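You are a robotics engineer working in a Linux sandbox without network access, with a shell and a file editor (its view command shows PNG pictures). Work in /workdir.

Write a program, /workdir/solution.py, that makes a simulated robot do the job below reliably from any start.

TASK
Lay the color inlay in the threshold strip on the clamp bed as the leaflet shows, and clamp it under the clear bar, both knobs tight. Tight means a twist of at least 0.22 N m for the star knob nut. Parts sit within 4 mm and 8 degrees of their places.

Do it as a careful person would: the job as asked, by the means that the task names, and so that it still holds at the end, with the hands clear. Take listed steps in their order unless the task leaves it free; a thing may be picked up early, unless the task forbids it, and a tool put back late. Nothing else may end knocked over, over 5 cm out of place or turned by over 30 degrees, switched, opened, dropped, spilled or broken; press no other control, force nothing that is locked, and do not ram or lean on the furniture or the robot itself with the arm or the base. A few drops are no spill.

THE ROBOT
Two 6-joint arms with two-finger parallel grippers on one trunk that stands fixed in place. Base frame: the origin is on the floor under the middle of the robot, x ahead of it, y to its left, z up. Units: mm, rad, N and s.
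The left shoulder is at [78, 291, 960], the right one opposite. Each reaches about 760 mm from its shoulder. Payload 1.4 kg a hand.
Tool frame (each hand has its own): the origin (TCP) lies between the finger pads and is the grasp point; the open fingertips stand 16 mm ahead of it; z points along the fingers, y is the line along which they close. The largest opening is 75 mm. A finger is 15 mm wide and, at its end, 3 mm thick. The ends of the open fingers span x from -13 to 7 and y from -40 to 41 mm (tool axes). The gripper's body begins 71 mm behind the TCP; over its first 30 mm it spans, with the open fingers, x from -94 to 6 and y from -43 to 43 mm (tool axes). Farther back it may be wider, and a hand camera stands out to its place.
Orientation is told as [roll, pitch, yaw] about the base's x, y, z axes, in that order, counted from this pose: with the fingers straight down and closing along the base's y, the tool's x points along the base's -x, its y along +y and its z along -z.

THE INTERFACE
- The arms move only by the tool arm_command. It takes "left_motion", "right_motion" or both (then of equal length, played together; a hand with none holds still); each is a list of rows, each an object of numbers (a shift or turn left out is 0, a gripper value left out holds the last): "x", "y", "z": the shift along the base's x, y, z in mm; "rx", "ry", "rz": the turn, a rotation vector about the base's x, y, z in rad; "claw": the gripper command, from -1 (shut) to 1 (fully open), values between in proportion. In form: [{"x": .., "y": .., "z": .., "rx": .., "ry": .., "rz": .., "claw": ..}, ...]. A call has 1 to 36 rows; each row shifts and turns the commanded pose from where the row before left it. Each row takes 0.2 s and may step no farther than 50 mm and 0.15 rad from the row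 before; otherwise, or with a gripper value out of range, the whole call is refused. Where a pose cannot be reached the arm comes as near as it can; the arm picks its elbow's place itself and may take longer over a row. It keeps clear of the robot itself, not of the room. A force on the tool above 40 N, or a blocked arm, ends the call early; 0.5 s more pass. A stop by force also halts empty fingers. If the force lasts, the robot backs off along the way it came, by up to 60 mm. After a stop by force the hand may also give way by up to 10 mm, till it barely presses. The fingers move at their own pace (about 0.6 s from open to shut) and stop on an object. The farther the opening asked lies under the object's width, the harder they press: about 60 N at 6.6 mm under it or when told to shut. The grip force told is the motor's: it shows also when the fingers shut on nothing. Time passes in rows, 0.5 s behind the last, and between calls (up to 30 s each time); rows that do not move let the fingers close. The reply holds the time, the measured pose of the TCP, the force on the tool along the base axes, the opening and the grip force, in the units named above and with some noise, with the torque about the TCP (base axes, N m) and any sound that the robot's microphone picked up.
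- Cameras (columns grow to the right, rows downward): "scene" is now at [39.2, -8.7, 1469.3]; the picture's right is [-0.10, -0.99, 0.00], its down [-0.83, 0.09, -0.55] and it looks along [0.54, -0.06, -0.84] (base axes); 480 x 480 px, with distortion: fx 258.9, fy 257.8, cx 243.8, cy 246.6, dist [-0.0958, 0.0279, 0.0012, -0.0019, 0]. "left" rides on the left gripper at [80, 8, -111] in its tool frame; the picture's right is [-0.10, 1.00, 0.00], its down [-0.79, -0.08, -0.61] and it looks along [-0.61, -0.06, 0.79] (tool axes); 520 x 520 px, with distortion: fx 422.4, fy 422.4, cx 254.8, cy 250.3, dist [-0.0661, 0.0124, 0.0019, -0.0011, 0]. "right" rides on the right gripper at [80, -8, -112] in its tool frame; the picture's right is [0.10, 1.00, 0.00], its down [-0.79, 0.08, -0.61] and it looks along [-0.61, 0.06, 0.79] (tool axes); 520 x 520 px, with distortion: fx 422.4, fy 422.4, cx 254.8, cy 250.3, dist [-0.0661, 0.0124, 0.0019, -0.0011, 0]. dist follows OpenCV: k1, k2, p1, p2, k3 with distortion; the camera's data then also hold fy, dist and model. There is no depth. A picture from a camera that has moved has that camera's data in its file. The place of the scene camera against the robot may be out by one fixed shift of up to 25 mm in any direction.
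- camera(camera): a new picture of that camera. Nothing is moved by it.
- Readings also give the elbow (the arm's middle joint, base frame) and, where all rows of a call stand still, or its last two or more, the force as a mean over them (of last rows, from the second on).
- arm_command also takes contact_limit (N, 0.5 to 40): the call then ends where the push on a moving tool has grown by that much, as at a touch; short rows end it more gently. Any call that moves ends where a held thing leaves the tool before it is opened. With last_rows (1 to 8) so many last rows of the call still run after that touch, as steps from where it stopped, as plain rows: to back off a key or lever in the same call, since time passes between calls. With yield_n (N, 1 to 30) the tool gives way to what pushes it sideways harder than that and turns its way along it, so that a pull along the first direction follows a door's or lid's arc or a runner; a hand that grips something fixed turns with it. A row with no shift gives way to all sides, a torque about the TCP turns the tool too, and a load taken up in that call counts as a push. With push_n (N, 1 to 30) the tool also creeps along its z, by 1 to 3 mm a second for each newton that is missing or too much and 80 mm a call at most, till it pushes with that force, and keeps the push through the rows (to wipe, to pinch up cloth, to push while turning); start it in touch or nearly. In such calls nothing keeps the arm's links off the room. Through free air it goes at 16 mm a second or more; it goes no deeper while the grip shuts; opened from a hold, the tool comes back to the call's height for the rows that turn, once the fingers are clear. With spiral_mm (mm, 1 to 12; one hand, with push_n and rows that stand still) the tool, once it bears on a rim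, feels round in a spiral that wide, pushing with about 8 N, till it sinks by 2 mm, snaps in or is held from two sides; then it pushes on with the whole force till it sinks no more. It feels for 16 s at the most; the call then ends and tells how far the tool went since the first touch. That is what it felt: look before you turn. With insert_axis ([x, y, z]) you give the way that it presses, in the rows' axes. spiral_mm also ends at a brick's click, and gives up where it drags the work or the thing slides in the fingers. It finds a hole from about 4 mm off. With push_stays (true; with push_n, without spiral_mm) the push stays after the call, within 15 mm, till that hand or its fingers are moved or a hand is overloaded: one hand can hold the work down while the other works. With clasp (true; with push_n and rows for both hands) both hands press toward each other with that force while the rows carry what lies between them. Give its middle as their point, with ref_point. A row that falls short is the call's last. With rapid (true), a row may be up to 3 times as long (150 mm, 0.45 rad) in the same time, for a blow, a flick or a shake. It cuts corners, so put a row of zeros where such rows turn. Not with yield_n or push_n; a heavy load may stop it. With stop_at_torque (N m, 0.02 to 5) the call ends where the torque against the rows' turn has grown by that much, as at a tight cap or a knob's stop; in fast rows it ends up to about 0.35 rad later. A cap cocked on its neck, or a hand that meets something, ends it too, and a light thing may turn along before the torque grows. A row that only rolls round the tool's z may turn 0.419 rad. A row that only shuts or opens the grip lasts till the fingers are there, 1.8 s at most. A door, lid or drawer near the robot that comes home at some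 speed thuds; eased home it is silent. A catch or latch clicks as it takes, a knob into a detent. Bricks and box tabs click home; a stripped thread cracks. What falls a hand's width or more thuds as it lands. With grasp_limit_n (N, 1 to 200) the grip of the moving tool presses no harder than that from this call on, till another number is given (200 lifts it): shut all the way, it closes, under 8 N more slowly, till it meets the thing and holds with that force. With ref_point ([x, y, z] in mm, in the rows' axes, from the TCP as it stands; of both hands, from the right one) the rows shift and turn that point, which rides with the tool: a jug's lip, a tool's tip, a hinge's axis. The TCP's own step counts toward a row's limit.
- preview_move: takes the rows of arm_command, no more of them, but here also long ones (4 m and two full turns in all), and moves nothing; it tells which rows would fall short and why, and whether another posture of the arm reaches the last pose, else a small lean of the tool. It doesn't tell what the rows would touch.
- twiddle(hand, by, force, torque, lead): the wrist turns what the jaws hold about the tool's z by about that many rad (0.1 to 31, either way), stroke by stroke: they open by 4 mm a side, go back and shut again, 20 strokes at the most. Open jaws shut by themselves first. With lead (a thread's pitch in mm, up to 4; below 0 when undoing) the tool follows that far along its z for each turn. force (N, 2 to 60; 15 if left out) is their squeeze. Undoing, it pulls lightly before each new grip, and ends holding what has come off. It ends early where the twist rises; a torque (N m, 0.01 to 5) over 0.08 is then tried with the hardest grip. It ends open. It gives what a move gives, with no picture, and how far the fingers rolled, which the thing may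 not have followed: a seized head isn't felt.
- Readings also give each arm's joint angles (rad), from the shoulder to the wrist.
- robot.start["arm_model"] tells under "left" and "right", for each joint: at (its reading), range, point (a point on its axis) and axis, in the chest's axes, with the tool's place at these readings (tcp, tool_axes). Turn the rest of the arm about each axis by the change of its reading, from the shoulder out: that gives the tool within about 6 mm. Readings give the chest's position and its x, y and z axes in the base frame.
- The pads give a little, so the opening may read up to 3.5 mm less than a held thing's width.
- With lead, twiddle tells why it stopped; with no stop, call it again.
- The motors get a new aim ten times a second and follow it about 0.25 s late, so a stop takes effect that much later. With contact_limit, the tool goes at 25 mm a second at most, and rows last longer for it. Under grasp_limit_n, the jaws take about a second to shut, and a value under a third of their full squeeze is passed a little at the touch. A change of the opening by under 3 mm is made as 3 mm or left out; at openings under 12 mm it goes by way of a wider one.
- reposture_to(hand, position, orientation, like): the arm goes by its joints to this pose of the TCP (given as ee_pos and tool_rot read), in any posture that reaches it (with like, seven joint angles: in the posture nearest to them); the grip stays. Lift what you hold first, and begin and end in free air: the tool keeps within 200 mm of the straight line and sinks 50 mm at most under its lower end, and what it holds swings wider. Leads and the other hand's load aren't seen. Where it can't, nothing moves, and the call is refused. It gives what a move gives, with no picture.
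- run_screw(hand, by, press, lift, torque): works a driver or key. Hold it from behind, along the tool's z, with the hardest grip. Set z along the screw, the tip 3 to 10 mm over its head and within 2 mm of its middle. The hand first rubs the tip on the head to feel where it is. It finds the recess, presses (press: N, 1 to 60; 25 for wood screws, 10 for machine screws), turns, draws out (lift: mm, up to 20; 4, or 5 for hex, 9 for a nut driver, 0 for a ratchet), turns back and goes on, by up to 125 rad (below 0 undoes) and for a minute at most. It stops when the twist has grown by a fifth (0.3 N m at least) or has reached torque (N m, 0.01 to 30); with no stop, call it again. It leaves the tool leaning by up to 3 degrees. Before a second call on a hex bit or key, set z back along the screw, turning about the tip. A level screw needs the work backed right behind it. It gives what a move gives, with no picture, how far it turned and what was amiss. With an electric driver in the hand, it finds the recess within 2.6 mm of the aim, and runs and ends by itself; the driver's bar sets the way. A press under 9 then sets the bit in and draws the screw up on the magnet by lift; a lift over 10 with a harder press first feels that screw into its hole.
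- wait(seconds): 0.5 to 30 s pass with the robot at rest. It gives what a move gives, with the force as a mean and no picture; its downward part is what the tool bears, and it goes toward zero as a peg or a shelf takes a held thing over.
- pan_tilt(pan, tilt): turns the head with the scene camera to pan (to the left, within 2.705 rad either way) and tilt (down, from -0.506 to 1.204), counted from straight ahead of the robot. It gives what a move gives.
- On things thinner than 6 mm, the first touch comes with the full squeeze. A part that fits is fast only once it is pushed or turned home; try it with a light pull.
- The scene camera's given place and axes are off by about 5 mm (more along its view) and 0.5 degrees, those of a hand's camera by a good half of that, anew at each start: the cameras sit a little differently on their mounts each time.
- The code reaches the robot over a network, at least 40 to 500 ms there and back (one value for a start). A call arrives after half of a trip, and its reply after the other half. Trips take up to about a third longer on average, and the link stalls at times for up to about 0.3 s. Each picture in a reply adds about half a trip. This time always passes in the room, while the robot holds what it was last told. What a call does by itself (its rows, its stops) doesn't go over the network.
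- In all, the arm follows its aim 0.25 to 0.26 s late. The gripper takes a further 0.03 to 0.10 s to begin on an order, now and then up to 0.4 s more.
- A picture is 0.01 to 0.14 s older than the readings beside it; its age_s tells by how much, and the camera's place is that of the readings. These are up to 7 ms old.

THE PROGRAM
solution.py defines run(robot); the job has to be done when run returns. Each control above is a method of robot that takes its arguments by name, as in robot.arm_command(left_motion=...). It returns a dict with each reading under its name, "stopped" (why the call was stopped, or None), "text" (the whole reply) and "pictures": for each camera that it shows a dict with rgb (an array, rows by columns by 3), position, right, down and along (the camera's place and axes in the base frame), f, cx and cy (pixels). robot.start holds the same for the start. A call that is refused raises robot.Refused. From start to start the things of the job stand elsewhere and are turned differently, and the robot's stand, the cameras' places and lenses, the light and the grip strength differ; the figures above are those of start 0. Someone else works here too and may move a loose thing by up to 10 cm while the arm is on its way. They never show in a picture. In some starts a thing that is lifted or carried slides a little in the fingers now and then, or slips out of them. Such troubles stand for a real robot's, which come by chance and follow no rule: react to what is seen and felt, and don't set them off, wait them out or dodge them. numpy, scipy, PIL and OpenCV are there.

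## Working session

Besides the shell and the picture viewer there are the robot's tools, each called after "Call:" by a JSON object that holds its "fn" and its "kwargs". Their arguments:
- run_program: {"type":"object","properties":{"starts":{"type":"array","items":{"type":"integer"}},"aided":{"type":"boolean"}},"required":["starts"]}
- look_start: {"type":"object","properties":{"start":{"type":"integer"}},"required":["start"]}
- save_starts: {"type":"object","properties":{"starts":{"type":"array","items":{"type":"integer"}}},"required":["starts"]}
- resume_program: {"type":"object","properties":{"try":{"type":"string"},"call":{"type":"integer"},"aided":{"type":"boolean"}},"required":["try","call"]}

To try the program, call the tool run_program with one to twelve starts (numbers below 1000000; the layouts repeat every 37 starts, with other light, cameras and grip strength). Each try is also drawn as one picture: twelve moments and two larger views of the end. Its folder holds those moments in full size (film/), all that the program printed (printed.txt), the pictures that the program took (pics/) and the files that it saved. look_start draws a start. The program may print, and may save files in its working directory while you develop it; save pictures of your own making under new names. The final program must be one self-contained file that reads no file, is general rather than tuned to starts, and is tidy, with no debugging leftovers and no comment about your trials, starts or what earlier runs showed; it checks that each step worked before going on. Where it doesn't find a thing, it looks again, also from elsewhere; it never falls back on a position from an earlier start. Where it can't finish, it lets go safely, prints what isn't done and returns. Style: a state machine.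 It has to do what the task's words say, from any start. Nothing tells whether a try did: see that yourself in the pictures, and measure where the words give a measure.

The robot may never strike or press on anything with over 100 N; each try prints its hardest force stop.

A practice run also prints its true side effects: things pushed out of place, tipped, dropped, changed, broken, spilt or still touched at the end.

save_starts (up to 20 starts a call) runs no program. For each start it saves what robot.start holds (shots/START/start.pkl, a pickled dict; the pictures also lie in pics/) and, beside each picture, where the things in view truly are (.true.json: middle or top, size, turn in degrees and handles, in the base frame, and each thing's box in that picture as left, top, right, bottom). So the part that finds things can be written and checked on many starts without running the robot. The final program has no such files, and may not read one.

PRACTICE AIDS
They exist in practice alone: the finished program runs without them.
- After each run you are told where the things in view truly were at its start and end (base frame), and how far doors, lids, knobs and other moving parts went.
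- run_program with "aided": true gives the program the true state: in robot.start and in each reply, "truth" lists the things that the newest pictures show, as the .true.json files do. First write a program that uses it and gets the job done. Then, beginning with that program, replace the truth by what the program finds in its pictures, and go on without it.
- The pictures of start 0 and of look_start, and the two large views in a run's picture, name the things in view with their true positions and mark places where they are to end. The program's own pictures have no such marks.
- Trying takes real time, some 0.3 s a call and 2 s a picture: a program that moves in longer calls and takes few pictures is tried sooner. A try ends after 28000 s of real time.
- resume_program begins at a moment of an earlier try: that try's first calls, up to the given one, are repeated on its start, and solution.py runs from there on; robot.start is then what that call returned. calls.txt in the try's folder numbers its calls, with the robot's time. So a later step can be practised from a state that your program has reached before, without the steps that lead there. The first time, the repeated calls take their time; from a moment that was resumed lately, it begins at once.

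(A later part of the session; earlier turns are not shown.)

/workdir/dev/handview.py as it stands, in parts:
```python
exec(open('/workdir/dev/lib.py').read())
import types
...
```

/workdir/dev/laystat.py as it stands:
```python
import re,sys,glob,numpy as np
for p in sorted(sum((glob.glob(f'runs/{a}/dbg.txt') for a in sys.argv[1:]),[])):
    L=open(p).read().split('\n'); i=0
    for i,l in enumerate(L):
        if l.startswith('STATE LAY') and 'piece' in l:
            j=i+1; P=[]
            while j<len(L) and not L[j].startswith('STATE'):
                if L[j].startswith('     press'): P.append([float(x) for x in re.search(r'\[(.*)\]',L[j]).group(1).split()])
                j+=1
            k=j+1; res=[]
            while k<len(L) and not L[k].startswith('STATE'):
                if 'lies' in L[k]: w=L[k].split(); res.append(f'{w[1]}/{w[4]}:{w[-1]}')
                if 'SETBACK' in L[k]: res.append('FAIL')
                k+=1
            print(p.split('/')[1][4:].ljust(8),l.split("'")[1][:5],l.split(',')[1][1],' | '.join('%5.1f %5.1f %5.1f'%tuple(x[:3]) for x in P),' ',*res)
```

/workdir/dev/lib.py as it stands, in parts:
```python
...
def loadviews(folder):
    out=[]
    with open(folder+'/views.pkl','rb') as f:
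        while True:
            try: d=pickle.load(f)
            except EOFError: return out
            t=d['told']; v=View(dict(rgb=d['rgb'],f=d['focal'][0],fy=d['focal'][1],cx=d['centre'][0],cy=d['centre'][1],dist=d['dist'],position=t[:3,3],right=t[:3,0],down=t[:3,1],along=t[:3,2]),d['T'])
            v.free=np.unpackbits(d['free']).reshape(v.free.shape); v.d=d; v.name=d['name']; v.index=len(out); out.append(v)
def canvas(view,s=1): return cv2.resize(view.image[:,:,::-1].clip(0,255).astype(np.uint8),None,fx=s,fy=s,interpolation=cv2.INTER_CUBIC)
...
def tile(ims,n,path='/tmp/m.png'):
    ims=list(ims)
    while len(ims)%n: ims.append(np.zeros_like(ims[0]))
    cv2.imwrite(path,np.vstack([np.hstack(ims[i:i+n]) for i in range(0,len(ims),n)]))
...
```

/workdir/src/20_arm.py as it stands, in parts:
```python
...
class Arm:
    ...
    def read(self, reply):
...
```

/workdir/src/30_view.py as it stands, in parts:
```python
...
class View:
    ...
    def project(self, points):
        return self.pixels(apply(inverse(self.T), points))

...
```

```bash
cd /workdir && timeout 570 python3 dev/barmc.py | cut -c1-220; for s in 0 2 4 6 7 8 10 12 13 14 16; do echo "== $s: $(grep -cE '^  towed' runs/037_start$s/dbg.txt) tows, clasp $(grep -cE '^  clasp' runs/037_start$s/dbg.txt)"; grep -E "^tow|^clasp|^plan bar|towed" runs/037_start$s/dbg.txt | head -9 | cut -c1-110; done
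```

```text
(0, (567, -70)) [154. -32.] 106 | - | clasp inf t 1.9 0.8
(0, (567, -70))     tow 9.5 r y-90 l0 r55 [ 190.2 -100.9   10.4] y-90 l0 r45 [ 164.8 -100.9   23. ]
(1, (517, -20)) [130. -34.] 96 | 8.8 r y66 l-54 r0 sw-29 sh-8 lay3.4 | clasp 1.9 [-146.2    0. ] 12 ['y0 l0 r-28', 'y180 l0 r30'] t 3.4 0.4
(2, (517, 30)) [193. -78.] 90 | - | clasp 2.6 [-147.4    0. ] 24 ['y0 l0 r-40', 'y180 l0 r40'] t 1.9 1.1
(3, (517, -20)) [100.   0.] 90 | 6.4 r y-96 l24 r10 sw-5 sh22 lay0.5 | clasp 1.0 [-146.2    0. ] 12 ['y0 l0 r-22', 'y180 l0 r20'] t 3.4 0.5
(4, (417, -70)) [161. 141.] 72 | 5.7 l y72 l0 r-13 sw0 sh18 layinf | clasp inf t 3.6 0.4
(4, (417, -70))     tow 2.3 l y-120 l0 r20 [208.5 211.   16.8] y-120 l0 r15 [181.  210.3  27.4]
(5, (517, 80)) [100.   0.] 90 | 3.9 l y96 l24 r-10 sw5 sh-2 lay0.2 | clasp 1.8 [-122.  -45.] 0 ['y0 l0 r-20', 'y180 l0 r25'] t 2.3 1.0
(6, (567, 30)) [118. -34.] 85 | 15.4 r y61 l-54 r0 sw-23 sh68 lay3.7 | clasp 1.9 [-123.2    0. ] 12 ['y0 l0 r-40', 'y180 l0 r33'] t 2.4 0.5
(7, (567, -20)) [162. -65.] 103 | - | clasp 10.1 [-125.2  -45. ] 33 ['y0 l0 r-63', 'y180 l0 r63'] t 1.9 1.0
(7, (567, -20))     tow 10.2 r y-90 l0 r60 [ 193.7 -136.4    8.6] y-90 l0 r45 [ 152.7 -136.4   23. ]
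(8, (467, -20)) [ 168. -116.] 89 | - | clasp 2.9 [-124.4    0. ] 24 ['y0 l0 r-35', 'y180 l0 r22'] t 2.2 1.1
(9, (567, -20)) [ 136. -160.] 76 | 16.2 r y46 l-54 r2 sw-30 sh8 lay3.9 | clasp inf t 2.9 0.5
(9, (567, -20))     tow 7.9 r y-90 l0 r45 [ 162.  -128.2   14.8] y-90 l0 r40 [ 143.1 -128.2   24. ]
(10, (567, -20)) [159.  14.] 105 | - | clasp inf t 1.9 1.0
(10, (567, -20))     tow 14.7 l y-120 l0 r45 [146.3 143.4  19.7] y-120 l0 r40 [131.5 142.9  24. ]
(11, (517, 80)) [ 96. 109.] 85 | 2.8 l y109 l24 r0 sw24 sh22 lay0.2 | clasp inf t 2.1 1.0
(12, (567, -70)) [ 143. -162.] 70 | 17.6 r y-116 l36 r12 sw-7 sh-79 lay0.8 | clasp inf t 2.7 0.4
(12, (567, -70))     tow 8.0 r y-90 l0 r45 [ 172.2 -134.3   16. ] y-90 l0 r40 [ 153.3 -134.3   24. ]
(13, (467, -120)) [130.  10.] 86 | 1.6 r y-100 l30 r0 sw-5 sh2 lay0.3 | clasp inf t 2.3 1.1
(14, (467, -20)) [145.  -2.] 85 | 8.4 r y67 l-48 r7 sw-18 sh-28 lay2.9 | clasp 1.7 [-124.9    0. ] 29 ['y0 l0 r-40', 'y180 l0 r33'] t 3.6 0.5
(15, (517, 30)) [100.   0.] 90 | 5.5 l y96 l24 r-10 sw5 sh-62 lay0.2 | clasp 1.2 [-146.2    0. ] 12 ['y0 l0 r-20', 'y180 l0 r22'] t 3.6 0.5
(16, (567, -70)) [100.   0.] 90 | 13.6 r y60 l-54 r0 sw-29 sh88 lay3.7 | clasp 2.1 [-124.4    0. ] 24 ['y0 l0 r-35', 'y180 l0 r30'] t 3.2 0.5
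(17, (517, 30)) [100.   0.] 90 | 5.5 l y96 l24 r-10 sw5 sh-62 lay0.2 | clasp 1.1 [-146.2    0. ] 12 ['y0 l0 r-20', 'y180 l0 r22'] t 3.3 0.5
(18, (467, 80)) [167.  -2.] 106 | 5.6 l y100 l36 r-3 sw-5 sh-59 lay0.4 | clasp 3.5 [-126.1  -45. ] 43 ['y0 l0 r-25', 'y180 l0 r48'] t 3.4 0.5
(18, (467, 80))     tow 5.0 l y-120 l0 r40 [196.8 -27.   14.8] y-120 l0 r30 [158.6 -28.2  25.7]
(19, (517, -70)) [128. -17.] 89 | 7.8 r y65 l-48 r0 sw-23 sh-27 lay2.8 | clasp 2.2 [-146.2   45. ] 12 ['y0 l0 r-33', 'y180 l0 r25'] t 3.4 0.5
== 0: 1 tows, clasp 7
clasp inf
tow 9.99 right y-90 l0 r55 [180.1 -62.3  12.6] y-90 l0 r45 [155.2 -62.3  23. ]
  towed [ -3.1  -5.1 -10.9  -0.7   1.1  -0.3]
clasp 3.13 [-123.3    0.     3.3] 12.04 ['y0 l0 r-40', 'y180 l0 r42']
plan bar right 1.52 y-90 l36 r0 [-123.5    1.4   23.2] 46.0
plan bar right 1.55 y-90 l36 r0 [-123.7    1.3   23.4] 46.0
plan bar right 2.12 y-89 l42 r0 [-1.4 14.5 76.4] 46.0
plan bar right 2.28 y-90 l42 r-1 [-0.3 22.6 63.2] 46.0
plan bar right 1.51 y-80 l36 r6 [-25.   -3.2  63.5] 46.0
== 2: 0 tows, clasp 7
clasp 2.36 [-147.4    0.     6.6] 24.01 ['y0 l0 r-40', 'y180 l0 r38']
plan bar left 0.7 y-90 l18 r0 [-147.5   -1.7   23.8] 46.0
plan bar left 0.71 y-90 l18 r0 [-147.2   -1.8   24.2] 46.0
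== 4: 2 tows, clasp 0
clasp inf
tow 2.83 left y-120 l0 r25 [207.6 211.8  17.2] y-120 l0 r20 [180.  211.1  27. ]
  towed [ -4.2   5.3 -10.9   0.2   1.    0.3]
clasp inf
tow 1.91 left y-120 l0 r20 [181.3 219.4  15.9] y-120 l0 r10 [148.7 218.   27.7]
  towed [-5.9  1.6 -8.8  0.2  1.4  0.1]
clasp inf
tow 4.6 left y-90 l0 r20 [209.8 451.   15. ] y-90 l0 r15 [176.6 451.   15.4]
clasp inf
== 6: 0 tows, clasp 7
clasp 2.32 [-123.3  -45.     3.3] 12.15 ['y0 l0 r-42', 'y180 l0 r33']
plan bar left 4.92 y84 l36 r0 [-122.9  -25.1   23.1] 49.68
plan bar left 4.6 y84 l36 r0 [-123.2   -5.1   23.5] 49.51
== 7: 2 tows, clasp 7
clasp inf
tow 9.1 right y-90 l0 r55 [ 195.5 -137.1   10.4] y-90 l0 r40 [ 152.6 -137.1   24. ]
  towed [ -4.1  -5.4 -11.5  -0.5   1.5  -0.7]
clasp 5.19 [-124.8    0.     7.8] 28.12 ['y0 l0 r-60', 'y180 l0 r42']
tow 12.93 right y-90 l0 r65 [184.2 -25.7  10.7] y-90 l0 r45 [129.  -25.7  23. ]
  towed [ -3.   -5.2 -13.2  -0.8   1.2  -0.4]
clasp 4.39 [-124.4    0.     6.6] 24.01 ['y0 l0 r-53', 'y180 l0 r40']
tow 2.41 right y-90 l0 r35 [ 142.5 -248.9    8. ] y-90 l0 r40 [ 146.1 -172.     7.1]
clasp 4.4 [-124.4    0.     6.6] 24.01 ['y0 l0 r-53', 'y180 l0 r40']
== 8: 1 tows, clasp 7
clasp 3.48 [-124.4   45.     6.6] 24.07 ['y0 l0 r-35', 'y180 l0 r22']
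tow -4.16 right y-90 l0 r20 [ 159.9 -297.6   10.3] y-90 l0 r20 [ 162.5 -160.6   10.3]
  towed [-0.9 -4.5 -1.  -0.5 -0.  -0.6]
clasp 1.7 [-124.4    0.     6.6] 24.01 ['y0 l0 r-25', 'y180 l0 r25']
plan bar right 0.16 y89 l-12 r0 [-123.3   -3.4   23.5] 46.0
plan bar right 0.17 y89 l-12 r0 [-123.3   -1.9   23.7] 46.0
== 10: 7 tows, clasp 7
clasp inf
tow 13.97 left y-120 l0 r40 [146.1 143.   21.5] y-120 l0 r40 [131.5 143.   24. ]
  towed [ 3.5  3.5 -0.3 -0.1 -0.4  0.2]
clasp inf
tow 13.25 left y-120 l0 r40 [137.6 145.   22.5] y-120 l0 r35 [122.2 144.4  24.9]
  towed [ 3.9  1.8 -0.4 -0.2 -1.   0.3]
clasp inf
tow 12.67 left y-120 l0 r35 [124.2 142.8  25.2] y-120 l0 r30 [104.6 142.2  25.7]
  towed [ 1.2  1.5 -1.1 -0.1 -0.1  0.2]
== 12: 4 tows, clasp 7
clasp inf
tow 7.72 right y-90 l0 r45 [ 172.9 -134.6   16. ] y-90 l0 r40 [ 154.  -134.6   24. ]
  towed [-1.1 -1.6 -8.1 -0.3  0.4  0. ]
clasp inf
tow 6.32 right y-90 l0 r40 [ 153.7 -130.    24.2] y-90 l0 r35 [ 133.1 -130.    24.9]
  towed [ 0.6 -2.4 -1.7 -0.3 -0.  -0.5]
clasp inf
tow 5.6 right y-90 l0 r35 [ 139.5 -128.6   25.1] y-90 l0 r30 [ 121.7 -128.6   25.7]
  towed [ 2.  -2.  -3.9 -0.1 -0.7 -0.6]
== 13: 0 tows, clasp 0
clasp 5.29 [-125.5   45.    10. ] 36.04 ['y0 l0 r-20', 'y180 l0 r18']
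plan bar right 1.2 y-100 l30 r0 [130.5   8.   24.1] 49.85
plan bar right 1.22 y-100 l30 r0 [130.5   7.9  23.9] 49.85
plan bar right 0.02 y89 l0 r0 [-122.3 -180.5   22.8] 46.0
plan bar right 0.03 y89 l0 r0 [-122.2 -180.5   22.9] 46.0
== 14: 0 tows, clasp 7
clasp 2.04 [-125.9    0.    11.3] 40.93 ['y0 l0 r-42', 'y180 l0 r33']
plan bar right 0.21 y89 l-12 r0 [-126.8   -2.9   23.6] 46.0
plan bar right 0.23 y89 l-12 r0 [-126.6   -1.8   23.7] 46.0
plan bar right 0.26 y90 l-12 r0 [-0.9 -3.6 68.2] 46.0
plan bar right 0.27 y90 l-12 r-4 [-1.4 -5.7 68.3] 46.0
plan bar right 0.5 y90 l-12 r0 [ -0.9 -23.7  67.3] 46.0
plan bar right 0.53 y90 l-12 r0 [ -0.5 -20.8  64.4] 46.0
plan bar right 0.94 y90 l-6 r0 [ -0.9 -43.2  66.5] 46.0
plan bar right 1.0 y90 l-6 r-3 [ -1.4 -38.   63.6] 46.0
== 16: 0 tows, clasp 7
clasp 1.93 [-123.3    0.     3.3] 12.16 ['y0 l0 r-33', 'y180 l0 r28']
plan bar right 1.3 y-85 l30 r0 [-126.2   -0.1   23.7] 49.85
plan bar right 1.32 y-85 l30 r0 [-126.4   -0.2   23.9] 49.85
```

```bash
cd /workdir; python3 dev/laystat.py '037_*' | cut -c1-200 | head -130
```

```text
start0   black 0  -0.3   0.2   1.3 |  -1.2  -0.6  -0.9 |  -1.1  -0.1  -1.0 |  -0.3   0.6  -0.3   0.91/1.0:0.21
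start0   black 1  -1.8   0.1  -0.2 |  -0.4  -0.2   0.1 |  -1.1  -0.1  -0.1 |   0.5  -1.1  -0.4   1.0/1.0:0.51
start0   pink  0  -0.4  -0.3   1.2 |  -0.1  -1.0  -0.5 |  -1.0  -2.0  -0.6 |   0.6   1.6  -0.1   1.0/0.66:-0.17
start0   pink  1   0.3  -0.5   0.4 |  -0.5  -0.6  -1.4 |  -0.4  -1.5  -1.8 |   0.3  -1.9  -1.6   0.97/0.97:1.28
start0   green 0  -1.4  -1.1  -3.6 |   0.2  -1.1  -3.7 |  -0.5  -0.2  -3.9 |   0.1   1.0  -2.6   0.97/0.97:1.12
start0   green 1   
start0   green 1   1.0  -0.2   1.5 |  -0.9  -0.8  -0.1 |  -0.2  -1.2  -1.0 |   0.5  -2.2  -1.0   1.0/1.0:0.28
start0   brown 0  -0.7   0.2   1.1 |  -1.1   1.4  -1.0 |  -0.7   0.9  -1.4 |  -0.2   2.4  -0.4   1.0/1.0:0.11
start0   brown 1   0.7   0.4   2.2 |  -0.1   1.9   0.2 |  -0.3   2.6  -0.0 |   0.7  -1.1  -0.0   0.71/0.57:0.39
start0   blue  0  -1.0  -0.4   1.0 |  -0.6  -1.3  -0.4 |  -1.4  -0.5   0.6 |  -0.3  -1.7   1.7 |  -0.2   0.6   0.6   1.0/1.0:0.96
start0   blue  1  -1.7  -0.4  -0.8 |  -0.5  -0.5  -0.6 |  -0.4  -0.3   0.8 |  -0.4  -0.0   1.9   1.0/0.97:2.53
start10  black 0  -0.8  -0.2   1.2 |  -1.4  -0.1  -0.1 |  -2.6  -0.5  -0.8 |  -1.4   0.9  -0.8   1.0/1.0:0.89
start10  black 1  -0.3   0.3   1.3 |  -1.2   1.1  -0.7 |  -1.3   0.5  -1.0 |   0.2  -1.2  -0.2   1.0/1.0:0.26
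start10  pink  0  -1.5   1.1  -2.1 |   0.5  -0.7  -1.2 |  -1.1  -1.8  -2.3 |   0.3   1.6  -1.6   1.0/1.0:2.93
start10  pink  1  -0.6  -0.4   0.9 |  -1.6  -0.8  -0.9 |  -1.6  -0.6  -1.6 |  -0.3  -1.3  -1.1   0.94/0.94:0.09
start10  green 0   0.9  -0.4   2.0 |  -0.7  -1.3   0.6 |  -1.5  -1.1  -0.6 |  -0.6   4.5   0.0   0.26/0.72:4.86 0.36/0.71:5.0 0.26/1.0:5.08 FAIL
start10  green 0  -0.2   0.2   4.5 |  -2.3  -1.1   3.4 |  -2.5  -0.3   2.5 |  -0.7   1.3   2.2 |  -0.4   3.9   1.6   0.97/1.0:0.16
start10  green 1   0.1  -0.2   2.0 |  -0.8   0.2   1.0 |  -1.0  -0.9  -0.8 |  -0.2  -1.2  -0.7   1.0/1.0:0.56
start10  brown 0   0.5  -0.4   1.9 |  -0.4   1.4  -0.4 |  -1.2   0.1  -1.3 |   0.1   2.2  -0.9   0.97/1.0:-0.11
start10  brown 1  -0.3   0.3   0.5 |  -1.0   1.0  -0.1 |  -1.1   1.1  -1.7 |  -0.2  -2.3  -1.5   1.0/1.0:2.67
start10  blue  0  -0.8   0.3   1.4 |  -0.8  -0.3   0.5 |  -1.7  -0.9  -0.9 |  -0.2   2.6   1.2 |  -0.9  -0.2   0.7 |  -0.6  -0.8   1.6 |  -1.5  -1.6  -1.6 |  -0.4   2.2   0.1   0.71/0.51:-0.01
start10  blue  1  -0.8   0.7   1.1 |  -0.5   0.5   0.3 |  -0.9   0.6  -0.8 |  -1.1   1.2  -0.5   1.0/1.0:5.41
start12  black 0   1.6  -0.0   1.5 |  -0.8  -0.6  -1.2 |  -0.1   0.1  -0.5 |   1.1   0.3  -0.6   1.0/1.0:0.95
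start12  black 1  -0.0  -0.3   1.1 |  -1.3  -0.6  -0.1 |  -1.4  -1.0  -1.5 |  -0.2  -2.1  -1.3   1.0/1.0:0.03
start12  pink  0  -0.6   1.2  -0.4 |  -1.9  -0.6  -2.0 |  -2.3  -0.7   0.4 |  -0.5   2.0  -0.6   1.0/0.97:0.79
start12  pink  1  -1.4   0.9   1.1 |  -1.0  -0.2  -0.8 |  -1.4  -0.3  -1.2 |  -0.2  -0.7  -0.6   1.0/1.0:2.6
start12  green 0  -1.7  -0.4  -1.1 |  -0.5  -2.0  -0.5 |  -0.6  -0.3  -1.0 |  -0.2   1.8  -0.5   0.91/0.97:-0.01
start12  green 1  -1.7  -0.1  -1.2 |  -0.5  -1.2  -0.5 |  -1.0  -0.1  -1.3 |   0.3  -5.5   0.1   0.62/0.75:-0.16
start12  brown 0  -0.1   0.1   1.3 |  -1.1   0.7   1.7 |  -1.3  -0.0  -0.8 |  -0.5   0.3  -0.0   1.0/1.0:0.69
start12  brown 1  -0.9  -0.2   1.8 |  -1.1  -0.1   0.7 |  -0.5  -1.0  -0.0 |   0.4  -0.7   0.5   1.0/1.0:0.1
start12  blue  0  -0.9  -0.7   1.0 |  -0.4  -1.1  -0.7 |  -0.7  -0.8  -1.2 |  -0.6   1.9   1.1   1.0/1.0:0.19
start12  blue  1  -0.9  -0.8   1.8 |  -1.0   0.1   1.3 |  -1.1   0.4   0.9 |  -0.7   1.5   1.3 |  -1.8   0.2  -1.0 |  -0.4  -1.5   0.0 |  -0.9  -1.5   0.2 |  -0.7  -0.2   0.8   0.94/1.0:2.11
start13  black 0  -0.7   0.3   1.0 |  -1.0   1.0  -0.5 |  -1.7   0.2  -0.7 |   0.2   0.8  -0.0   0.95/0.82:0.4
start13  black 1  -2.2  -0.1  -0.2 |  -1.0   0.4  -0.4 |  -0.8   0.8  -0.6 |   0.3  -1.6   0.1   0.9/0.89:0.06
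start13  pink  0  -2.1   0.7  -0.4 |  -0.6  -0.9  -0.3 |  -1.6  -2.2  -0.3 |  -0.2   1.6  -0.3   0.88/0.86:0.11
start13  pink  1  -2.0  -0.0  -0.8 |  -1.0  -0.4  -0.6 |  -1.0  -0.2  -1.4 |   0.1  -2.4  -1.1   0.96/0.94:-0.04
start13  green 0  -0.7  -0.2   2.3 |  -0.7  -1.7   0.2 |  -1.1  -1.5  -0.1 |   0.0   1.3   0.3   0.87/0.9:0.31
start13  green 1  -1.5  -0.3  -0.6 |  -1.3  -0.8  -0.6 |  -1.5   0.2  -0.7 |  -0.4  -1.7   0.1   0.76/0.94:-0.1
start13  brown 0  -1.9  -1.2  -1.2 |  -0.6   0.9  -0.7 |  -2.3   1.7  -1.6 |  -0.6  -0.1  -1.1 |   0.2   0.9  -0.6   0.6/0.65:3.44 0.88/0.76:4.01
start13  brown 1  -2.0  -0.7  -0.2 |  -0.6   0.8  -0.0 |  -0.6   1.5  -0.5 |  -0.2  -1.3   0.1   0.94/0.83:-0.08
start13  blue  0  -0.3   0.2   1.0 |  -1.5  -1.5   0.9 |  -1.5  -0.7   0.9 |  -0.9   0.3   1.1 |   0.3   4.4   0.2   0.94/1.0:1.06
start13  blue  1  -0.6   0.4   1.1 |  -1.2  -0.9  -0.8 |  -1.9   1.7  -1.3 |   0.1   1.3   1.1   1.0/0.95:2.89
start14  black 0  -1.1   0.2  -0.2 |  -2.3   0.4  -2.2 |  -2.0   0.2  -2.1 |  -0.5   1.5  -1.4 |  -0.8   0.3   0.0   0.9/0.83:0.68
start14  black 1  -1.0  -0.6   1.0 |  -1.4  -0.9  -1.1 |  -1.5  -0.1  -1.0 |  -0.9  -1.7  -0.9   0.9/0.93:0.06
start14  pink  0  -0.4   0.7   1.3 |  -0.9  -1.8  -0.3 |  -1.3  -2.2  -0.5 |  -0.4   3.2  -0.2   0.88/0.94:0.41
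start14  pink  1  -0.4  -0.0   0.9 |  -1.3  -1.7  -0.9 |  -1.5  -0.2  -0.7 |  -0.3  -1.1  -0.5   1.0/0.97:0.08
start14  green 0  -0.8   0.2   1.6 |  -1.1  -1.2   0.0 |  -1.1  -1.8  -0.2 |   0.1   2.2  -0.6   0.91/0.8:1.09
start14  green 1  -0.6   0.4   0.9 |  -0.4   0.0  -0.2 |  -1.3   0.5  -1.2 |   0.5  -1.5  -0.9   1.0/0.97:-0.2
start14  brown 0  -0.7  -0.3   1.5 |  -1.0   0.7  -0.0 |  -1.6   1.3  -0.3 |  -1.3   1.8  -0.1   0.96/0.94:2.37
start14  brown 1  -1.1  -0.5   1.0 |  -1.1   0.9  -0.7 |  -1.3   1.7  -1.1 |  -0.4  -1.1  -0.5   1.0/0.94:0.89
start14  blue  0  -1.4   0.5  -0.2 |  -0.9  -1.1  -0.2 |  -1.2  -1.7  -0.2 |  -0.1   3.4  -0.4   1.0/0.86:1.14
start14  blue  1  -1.3   0.1   1.0 |  -0.5   0.2   0.8 |  -1.0   0.7   2.3 |   0.8   0.3   3.0   0.56/0.9:5.04 0.74/1.0:3.75 0.91/1.0:3.62
start16  black 0  -0.0  -0.4   1.3 |  -0.6  -0.8  -0.4 |  -1.2  -0.9  -0.8 |  -0.5   1.1  -0.4   0.97/1.0:0.13
start16  black 1  -1.8  -0.2   1.4 |  -3.7   0.5   0.1 |  -1.2   0.6  -1.2 |   0.6  -2.2  -0.6   1.0/1.0:0.19
start16  pink  0  -0.7   0.7  -0.4 |  -0.8  -1.1  -2.5 |  -1.0  -0.5  -2.1 |   0.3   1.7  -1.2   1.0/0.97:4.4
start16  pink  1  -1.3  -0.7   1.1 |  -0.9  -2.1  -1.2 |   0.2  -1.3  -2.3 |   1.6  -3.5  -0.6   1.0/1.0:0.11
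start16  green 0   0.1   0.6   4.8 |  -2.4  -1.0   4.0 |  -4.1  -0.3   2.1 |   0.9   4.6  -0.0   0.79/1.0:0.04
start16  green 1  -0.0   0.5   2.3 |  -1.1  -2.2   0.7 |  -0.2  -1.9  -2.0 |   1.5  -4.3  -1.2   1.0/1.0:-0.11
start16  brown 0  -1.2   0.1   0.5 |  -2.1   2.0  -1.0 |  -1.1   1.7  -2.5 |  -0.0  -0.4  -1.9   0.97/1.0:0.98
start16  brown 1  -2.0  -0.8  -1.0 |  -0.7   1.2  -0.6 |   0.1   1.2  -1.4 |   1.9  -2.7  -1.4   1.0/1.0:0.19
start16  blue  0  -1.0  -0.4   0.8 |  -1.3  -0.8  -1.0 |   0.3  -0.7  -2.0 |   2.3  -2.1  -0.0   1.0/1.0:1.94
start16  blue  1  -0.1   1.4   0.5 |  -2.4   1.3  -1.0 |  -1.0   0.2  -2.2 |   0.2  -0.5  -2.0   1.0/1.0:2.42
start2   black 0  -0.7   0.7   1.7 |  -0.8   0.4   0.0 |  -1.0   0.8  -0.6 |   0.2   2.2  -0.1   0.83/0.83:0.23
start2   black 1  -0.9  -1.9  -2.2 |   0.6  -0.8  -1.6 |   0.8  -1.5  -0.5 |   1.7  -2.6  -0.0   1.0/1.0:1.31
start2   pink  0  -1.1   0.3   0.9 |  -1.1  -0.7  -0.3 |  -1.2  -0.8  -1.5 |   0.4   2.2   0.2   1.0/0.96:-0.09
start2   pink  1  -1.2  -1.3  -0.1 |  -1.1  -2.1  -1.8 |  -1.5  -2.0  -2.0 |  -0.0  -3.5  -1.2   0.94/0.97:0.99
start2   green 0  -2.5   1.1  -0.7 |  -1.1  -0.3  -0.3 |  -1.8  -1.6  -1.0 |  -0.2   1.9  -0.7   0.77/0.79:0.58
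start2   green 1  -1.4  -1.2  -2.1 |   0.2  -1.4  -0.6 |   0.0  -0.6  -1.8 |   0.4  -2.8  -1.2   0.79/1.0:-0.23 0.5/0.85:-0.48 0.94/1.0:-0.32
start2   brown 0  -1.7   0.5  -3.0 |   0.1   1.1  -2.1 |  -0.2   2.2  -1.9 |   0.8   3.6  -0.8   0.91/1.0:2.75
start2   brown 1  -0.6  -0.4   0.1 |  -0.6   0.8  -0.1 |  -1.7   2.3   1.5 |  -0.3   2.3   2.1 |   2.4  -1.9   1.4 |  -0.4  -0.5  -0.2 |  -0.8   0.6  -0.6 |  -1.3   3.9   0.8 |   0.3   2.6   1.0 |   3
start2   blue  0  -2.3   1.4  -1.4 |  -0.5   0.0  -0.6 |  -0.1  -0.3  -1.7 |   0.9   3.6  -1.3   0.82/0.98:1.31
start2   blue  1  -1.8   0.9  -1.8 |  -0.9  -0.3   0.1 |  -0.6   0.4  -2.1 |   0.1   1.0  -1.6   1.0/1.0:3.38
start2   green 1   0.4  -0.9   2.6 |  -1.7   0.9   1.7 |  -1.6   0.7   1.7 |  -0.9  -0.2   2.1   1.0/1.0:0.27
start4   black 0   0.6  -0.7   0.8 |  -1.2  -0.2  -0.4 |  -2.3  -1.5  -0.8 |  -1.8   0.7  -0.6   1.0/0.83:0.31
start4   black 1  -0.0   0.1   1.1 |  -2.1   0.2  -0.8 |  -1.8   0.4  -1.0 |  -1.0  -0.8  -0.5   0.88/0.85:1.09
start4   pink  0   0.1   0.3   0.5 |  -1.2  -0.1  -1.5 |  -2.0  -1.3  -1.5 |  -0.6   2.7  -1.4   0.94/0.97:0.15
start4   pink  1  -0.4   0.2   1.5 |  -1.0   0.2  -0.3 |  -0.7   0.6  -1.0 |  -0.2  -0.7  -0.1   0.88/0.65:0.12
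start4   green 0  -0.9   0.8   1.4 |  -1.0  -0.9  -0.4 |  -1.5  -1.9  -0.7 |  -0.3   1.7  -0.2   0.97/0.91:-0.01
start4   green 1  -0.3  -1.0   5.1 |  -0.6  -0.4   3.1 |   0.3  -1.2   2.0 |   0.7  -1.2   0.6 |   1.8   0.1   0.7 |   0.9   0.7   1.1   0.97/0.94:3.52
start4   brown 0  -0.8  -0.4   0.9 |  -0.9   0.2  -0.8 |  -1.3   1.1  -1.0 |  -1.2   1.7  -1.3   0.79/0.88:0.87
start4   brown 1  -0.8  -0.5   1.0 |  -1.7   0.3  -0.6 |  -1.6   0.9  -0.6 |  -1.1  -4.4   0.1   1.0/0.97:-0.16
start4   blue  0  -1.2   1.1   0.7 |  -1.7  -0.5  -1.2 |  -2.0  -1.7  -0.8 |   0.2   0.1  -0.8 |  -0.3   0.6   0.4   0.94/0.89:3.14
start4   blue  1  -0.6   0.7   1.0 |  -0.9  -0.7  -0.7 |  -1.6   1.0  -0.8 |  -0.1  -0.3  -0.6   1.0/0.97:0.24
start6   black 0  -0.4  -0.2   2.4 |  -1.4  -1.1  -0.1 |  -1.0  -1.2  -0.1 |  -0.5   0.0   0.7   0.97/1.0:0.15
start6   black 1   1.4  -1.0   1.7 |  -0.4   0.3   0.2 |  -0.7   0.8  -0.2 |  -0.3  -1.8  -0.3   0.82/1.0:0.09
start6   pink  0  -0.4  -0.1   3.3 |  -1.5  -0.6   1.4 |  -0.2  -0.1   2.4 |   0.6  -1.4   2.8 |   0.8   1.2   1.1   1.0/1.0:1.48
start6   pink  1  -1.1   0.1   1.0 |  -1.2  -1.8  -1.4 |  -1.8  -0.9  -1.7 |  -0.5  -0.8  -1.8   0.97/0.97:1.26
start6   green 0   0.7   0.6   4.2 |  -1.1  -0.8   3.5 |  -1.5   0.8   2.4 |   0.6   1.0   2.4 |   0.8   3.5   0.9   1.0/1.0:1.77
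start6   green 1  -0.7  -0.0   3.4 |  -2.1  -0.6   2.6 |  -3.3  -1.1   1.7 |   0.3  -2.8   0.7   1.0/1.0:1.84
start6   brown 0   1.0  -0.4   3.2 |  -3.7   1.1   2.1 |  -2.7   0.3   1.8 |  -0.1   0.9   0.9 |  -0.7  -0.0   1.9 |  -3.7   1.3   2.5 |  -4.0  -0.2   1.9 |  -0.3   1.1  -0.6   1.0/1.0:1.06
start6   brown 1  -0.7   0.4   1.4 |  -0.7   0.7   1.5 |  -0.9   1.4  -0.3 |   0.0  -1.5  -0.0   1.0/1.0:1.28
start6   blue  0  -0.8   0.4   1.9 |  -1.9  -1.2  -0.4 |  -0.2   0.1   0.9 |  -0.1   1.4   0.8   1.0/1.0:0.19
start6   blue  1  -1.9  -1.0   1.1 |  -0.9  -1.3  -0.9 |  -1.3  -0.0  -1.3 |  -0.1   0.6  -0.3   1.0/0.65:6.11
start7   black 0  -0.4  -0.6   2.5 |  -1.7  -0.8   0.4 |  -2.5  -0.6   0.1 |  -0.4   1.3   0.3   0.88/1.0:1.07
start7   black 1  -1.1  -0.4   1.0 |  -0.9  -0.1  -1.2 |  -1.3  -1.0  -1.8 |  -0.9  -0.1  -1.0   0.91/0.7:0.26
start7   pink  0  -0.7  -0.5   1.3 |  -1.6  -0.2  -0.5 |  -2.2   0.5  -2.1 |  -0.6   2.3  -1.5   1.0/1.0:1.62
start7   pink  1  -0.7  -1.3  -0.2 |  -0.7  -1.8  -2.0 |  -0.8  -1.3  -1.8 |  -0.1  -1.5  -0.9   1.0/1.0:-0.13
start7   green 0  -1.1   0.5   0.3 |  -0.5  -1.5  -0.6 |  -1.3  -1.5  -1.8 |  -0.0   3.1  -1.8   0.97/1.0:0.99
start7   green 1  -0.8   1.1   0.1 |  -0.2  -0.2  -2.1 |  -0.8  -0.3  -2.5 |   0.0  -2.4  -1.6   1.0/1.0:-0.03
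start7   brown 0  -0.1  -0.0   2.1 |  -0.8   1.1   0.4 |  -2.3  -0.2  -1.0 |  -0.7   2.4   0.8   0.94/1.0:1.03
start7   brown 1  -0.8   0.1   2.1 |  -1.1   1.0   0.9 |  -1.1   2.6   1.3 |  -0.4  -0.3   0.0   1.0/0.97:1.27
start7   blue  0  -1.4  -1.2   0.2 |  -1.2  -2.0   0.3 |  -1.6  -1.3  -0.2 |  -0.5  -0.7   0.5 |  -0.4   1.5   0.6   1.0/1.0:1.08
start7   blue  1  -2.1  -0.9  -1.0 |  -1.4  -0.7  -1.0 |  -2.1   0.9   0.4 |  -1.8   1.4   0.8   0.97/0.97:3.61
start8   black 0  -2.1   0.8  -1.4 |  -1.8   0.6  -1.5 |  -1.2   0.7  -1.0 |  -1.3   1.6  -0.9   0.93/0.76:0.49
start8   black 1  -0.7   0.6   0.8 |  -1.8   0.7  -0.8 |  -2.4   1.3  -1.4 |  -0.7  -1.1  -0.9   0.9/0.85:0.38
start8   pink  0  -0.5   0.6   0.8 |  -0.5  -0.5  -0.3 |  -1.5  -0.9  -1.1 |  -0.0   2.1  -0.5   1.0/0.94:0.27
start8   pink  1   0.1  -0.7   1.4 |  -1.5  -1.3  -0.2 |  -2.9  -2.0  -0.7 |  -2.4  -1.3  -0.2   0.79/0.69:-0.03
start8   green 0  -0.9   0.6   1.0 |  -1.0  -1.0  -0.6 |  -1.6  -1.2  -1.2 |  -0.4   2.1  -0.2   1.0/0.91:0.15
start8   green 1  -0.1  -0.1   1.8 |  -0.4  -1.0   0.1 |  -1.1   0.1  -0.1 |  -0.1  -0.4   0.3   1.0/0.94:-0.3
start8   brown 0  -0.7  -0.6   1.6 |  -0.8   0.3  -0.5 |  -1.5   1.0  -0.3 |  -1.3   1.0   0.3   0.98/0.88:1.05
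start8   brown 1  -0.6  -1.1   1.0 |  -0.8  -0.1  -1.1 |  -0.6  -0.4  -0.9 |   0.3   0.7  -0.5 |   0.7   0.3  -0.4   1.0/1.0:2.76
start8   blue  0  -0.3  -0.2   2.1 |  -0.8  -1.5   0.3 |  -2.1  -1.4  -0.8 |  -0.6   4.1   1.0   0.94/0.94:-0.23
start8   blue  1  -1.3  -1.0   1.5 |  -1.4  -1.9  -0.9 |  -1.8  -0.6  -0.5 |  -0.3  -0.7  -0.4   0.97/0.97:1.48
start9   black 0  -0.4   0.2   1.4 |  -1.2  -0.1   0.2 |  -1.9   0.7  -1.0 |  -0.8   2.1  -0.6   1.0/1.0:0.92
start9   black 1  -1.0  -0.6   1.9 |  -1.6  -0.2   1.2 |  -1.8  -0.7  -0.5 |  -0.4  -2.4  -0.3   1.0/1.0:0.18
start9   pink  0   0.1   1.0  -0.5 |  -0.5  -0.7  -2.3 |  -1.0   1.2  -2.6 |   0.3   2.9  -2.6   0.97/1.0:-0.11
start9   pink  1  -0.6  -0.3   1.0 |  -0.5  -1.9  -1.2 |  -1.3  -1.2  -2.0 |   0.1  -1.6  -1.5   1.0/1.0:1.61
start9   green 0  -1.4   0.2   0.9 |  -1.5  -0.7  -0.2 |  -2.2  -0.7  -1.2 |  -0.9   2.7  -0.9   1.0/1.0:0.03
start9   green 1   0.8   0.8   2.3 |  -0.5  -0.2   1.4 |  -0.4  -0.5  -0.8 |   0.4  -2.9  -0.3   0.85/1.0:-0.11
start9   brown 0  -0.7  -0.2   0.2 |   0.1   1.4  -1.2 |  -1.5   2.0  -2.3 |  -0.2   1.8  -1.5   FAIL
```

```bash
cd /workdir && cat > /tmp/a.py <<'E'
exec(open('/workdir/dev/lib.py').read())
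ims=[]
for run,idx,pt in (('037_start9',[67,68,69,76,77],(0,-60,38)),('037_start10',[60,61,62,63,64],(0,60,38))):
    V=loadviews('runs/'+run)
    for i in idx:
        v=V[i]; u,w=np.int32(v.project(np.array(pt,float)))
        im=cv2.copyMakeBorder(canvas(v),200,200,200,200,0)[w+200-100:w+200+100,u+200-100:u+200+100]
        im=cv2.resize(im,None,fx=1.6,fy=1.6,interpolation=cv2.INTER_CUBIC)[::-1,::-1].copy()
        cv2.putText(im,f'{run[9:]}:{i}',(5,20),0,.6,(255,0,0),2); ims.append(im)
tile(ims,5)
E
python3 /tmp/a.py
```

```text
(no output)
```

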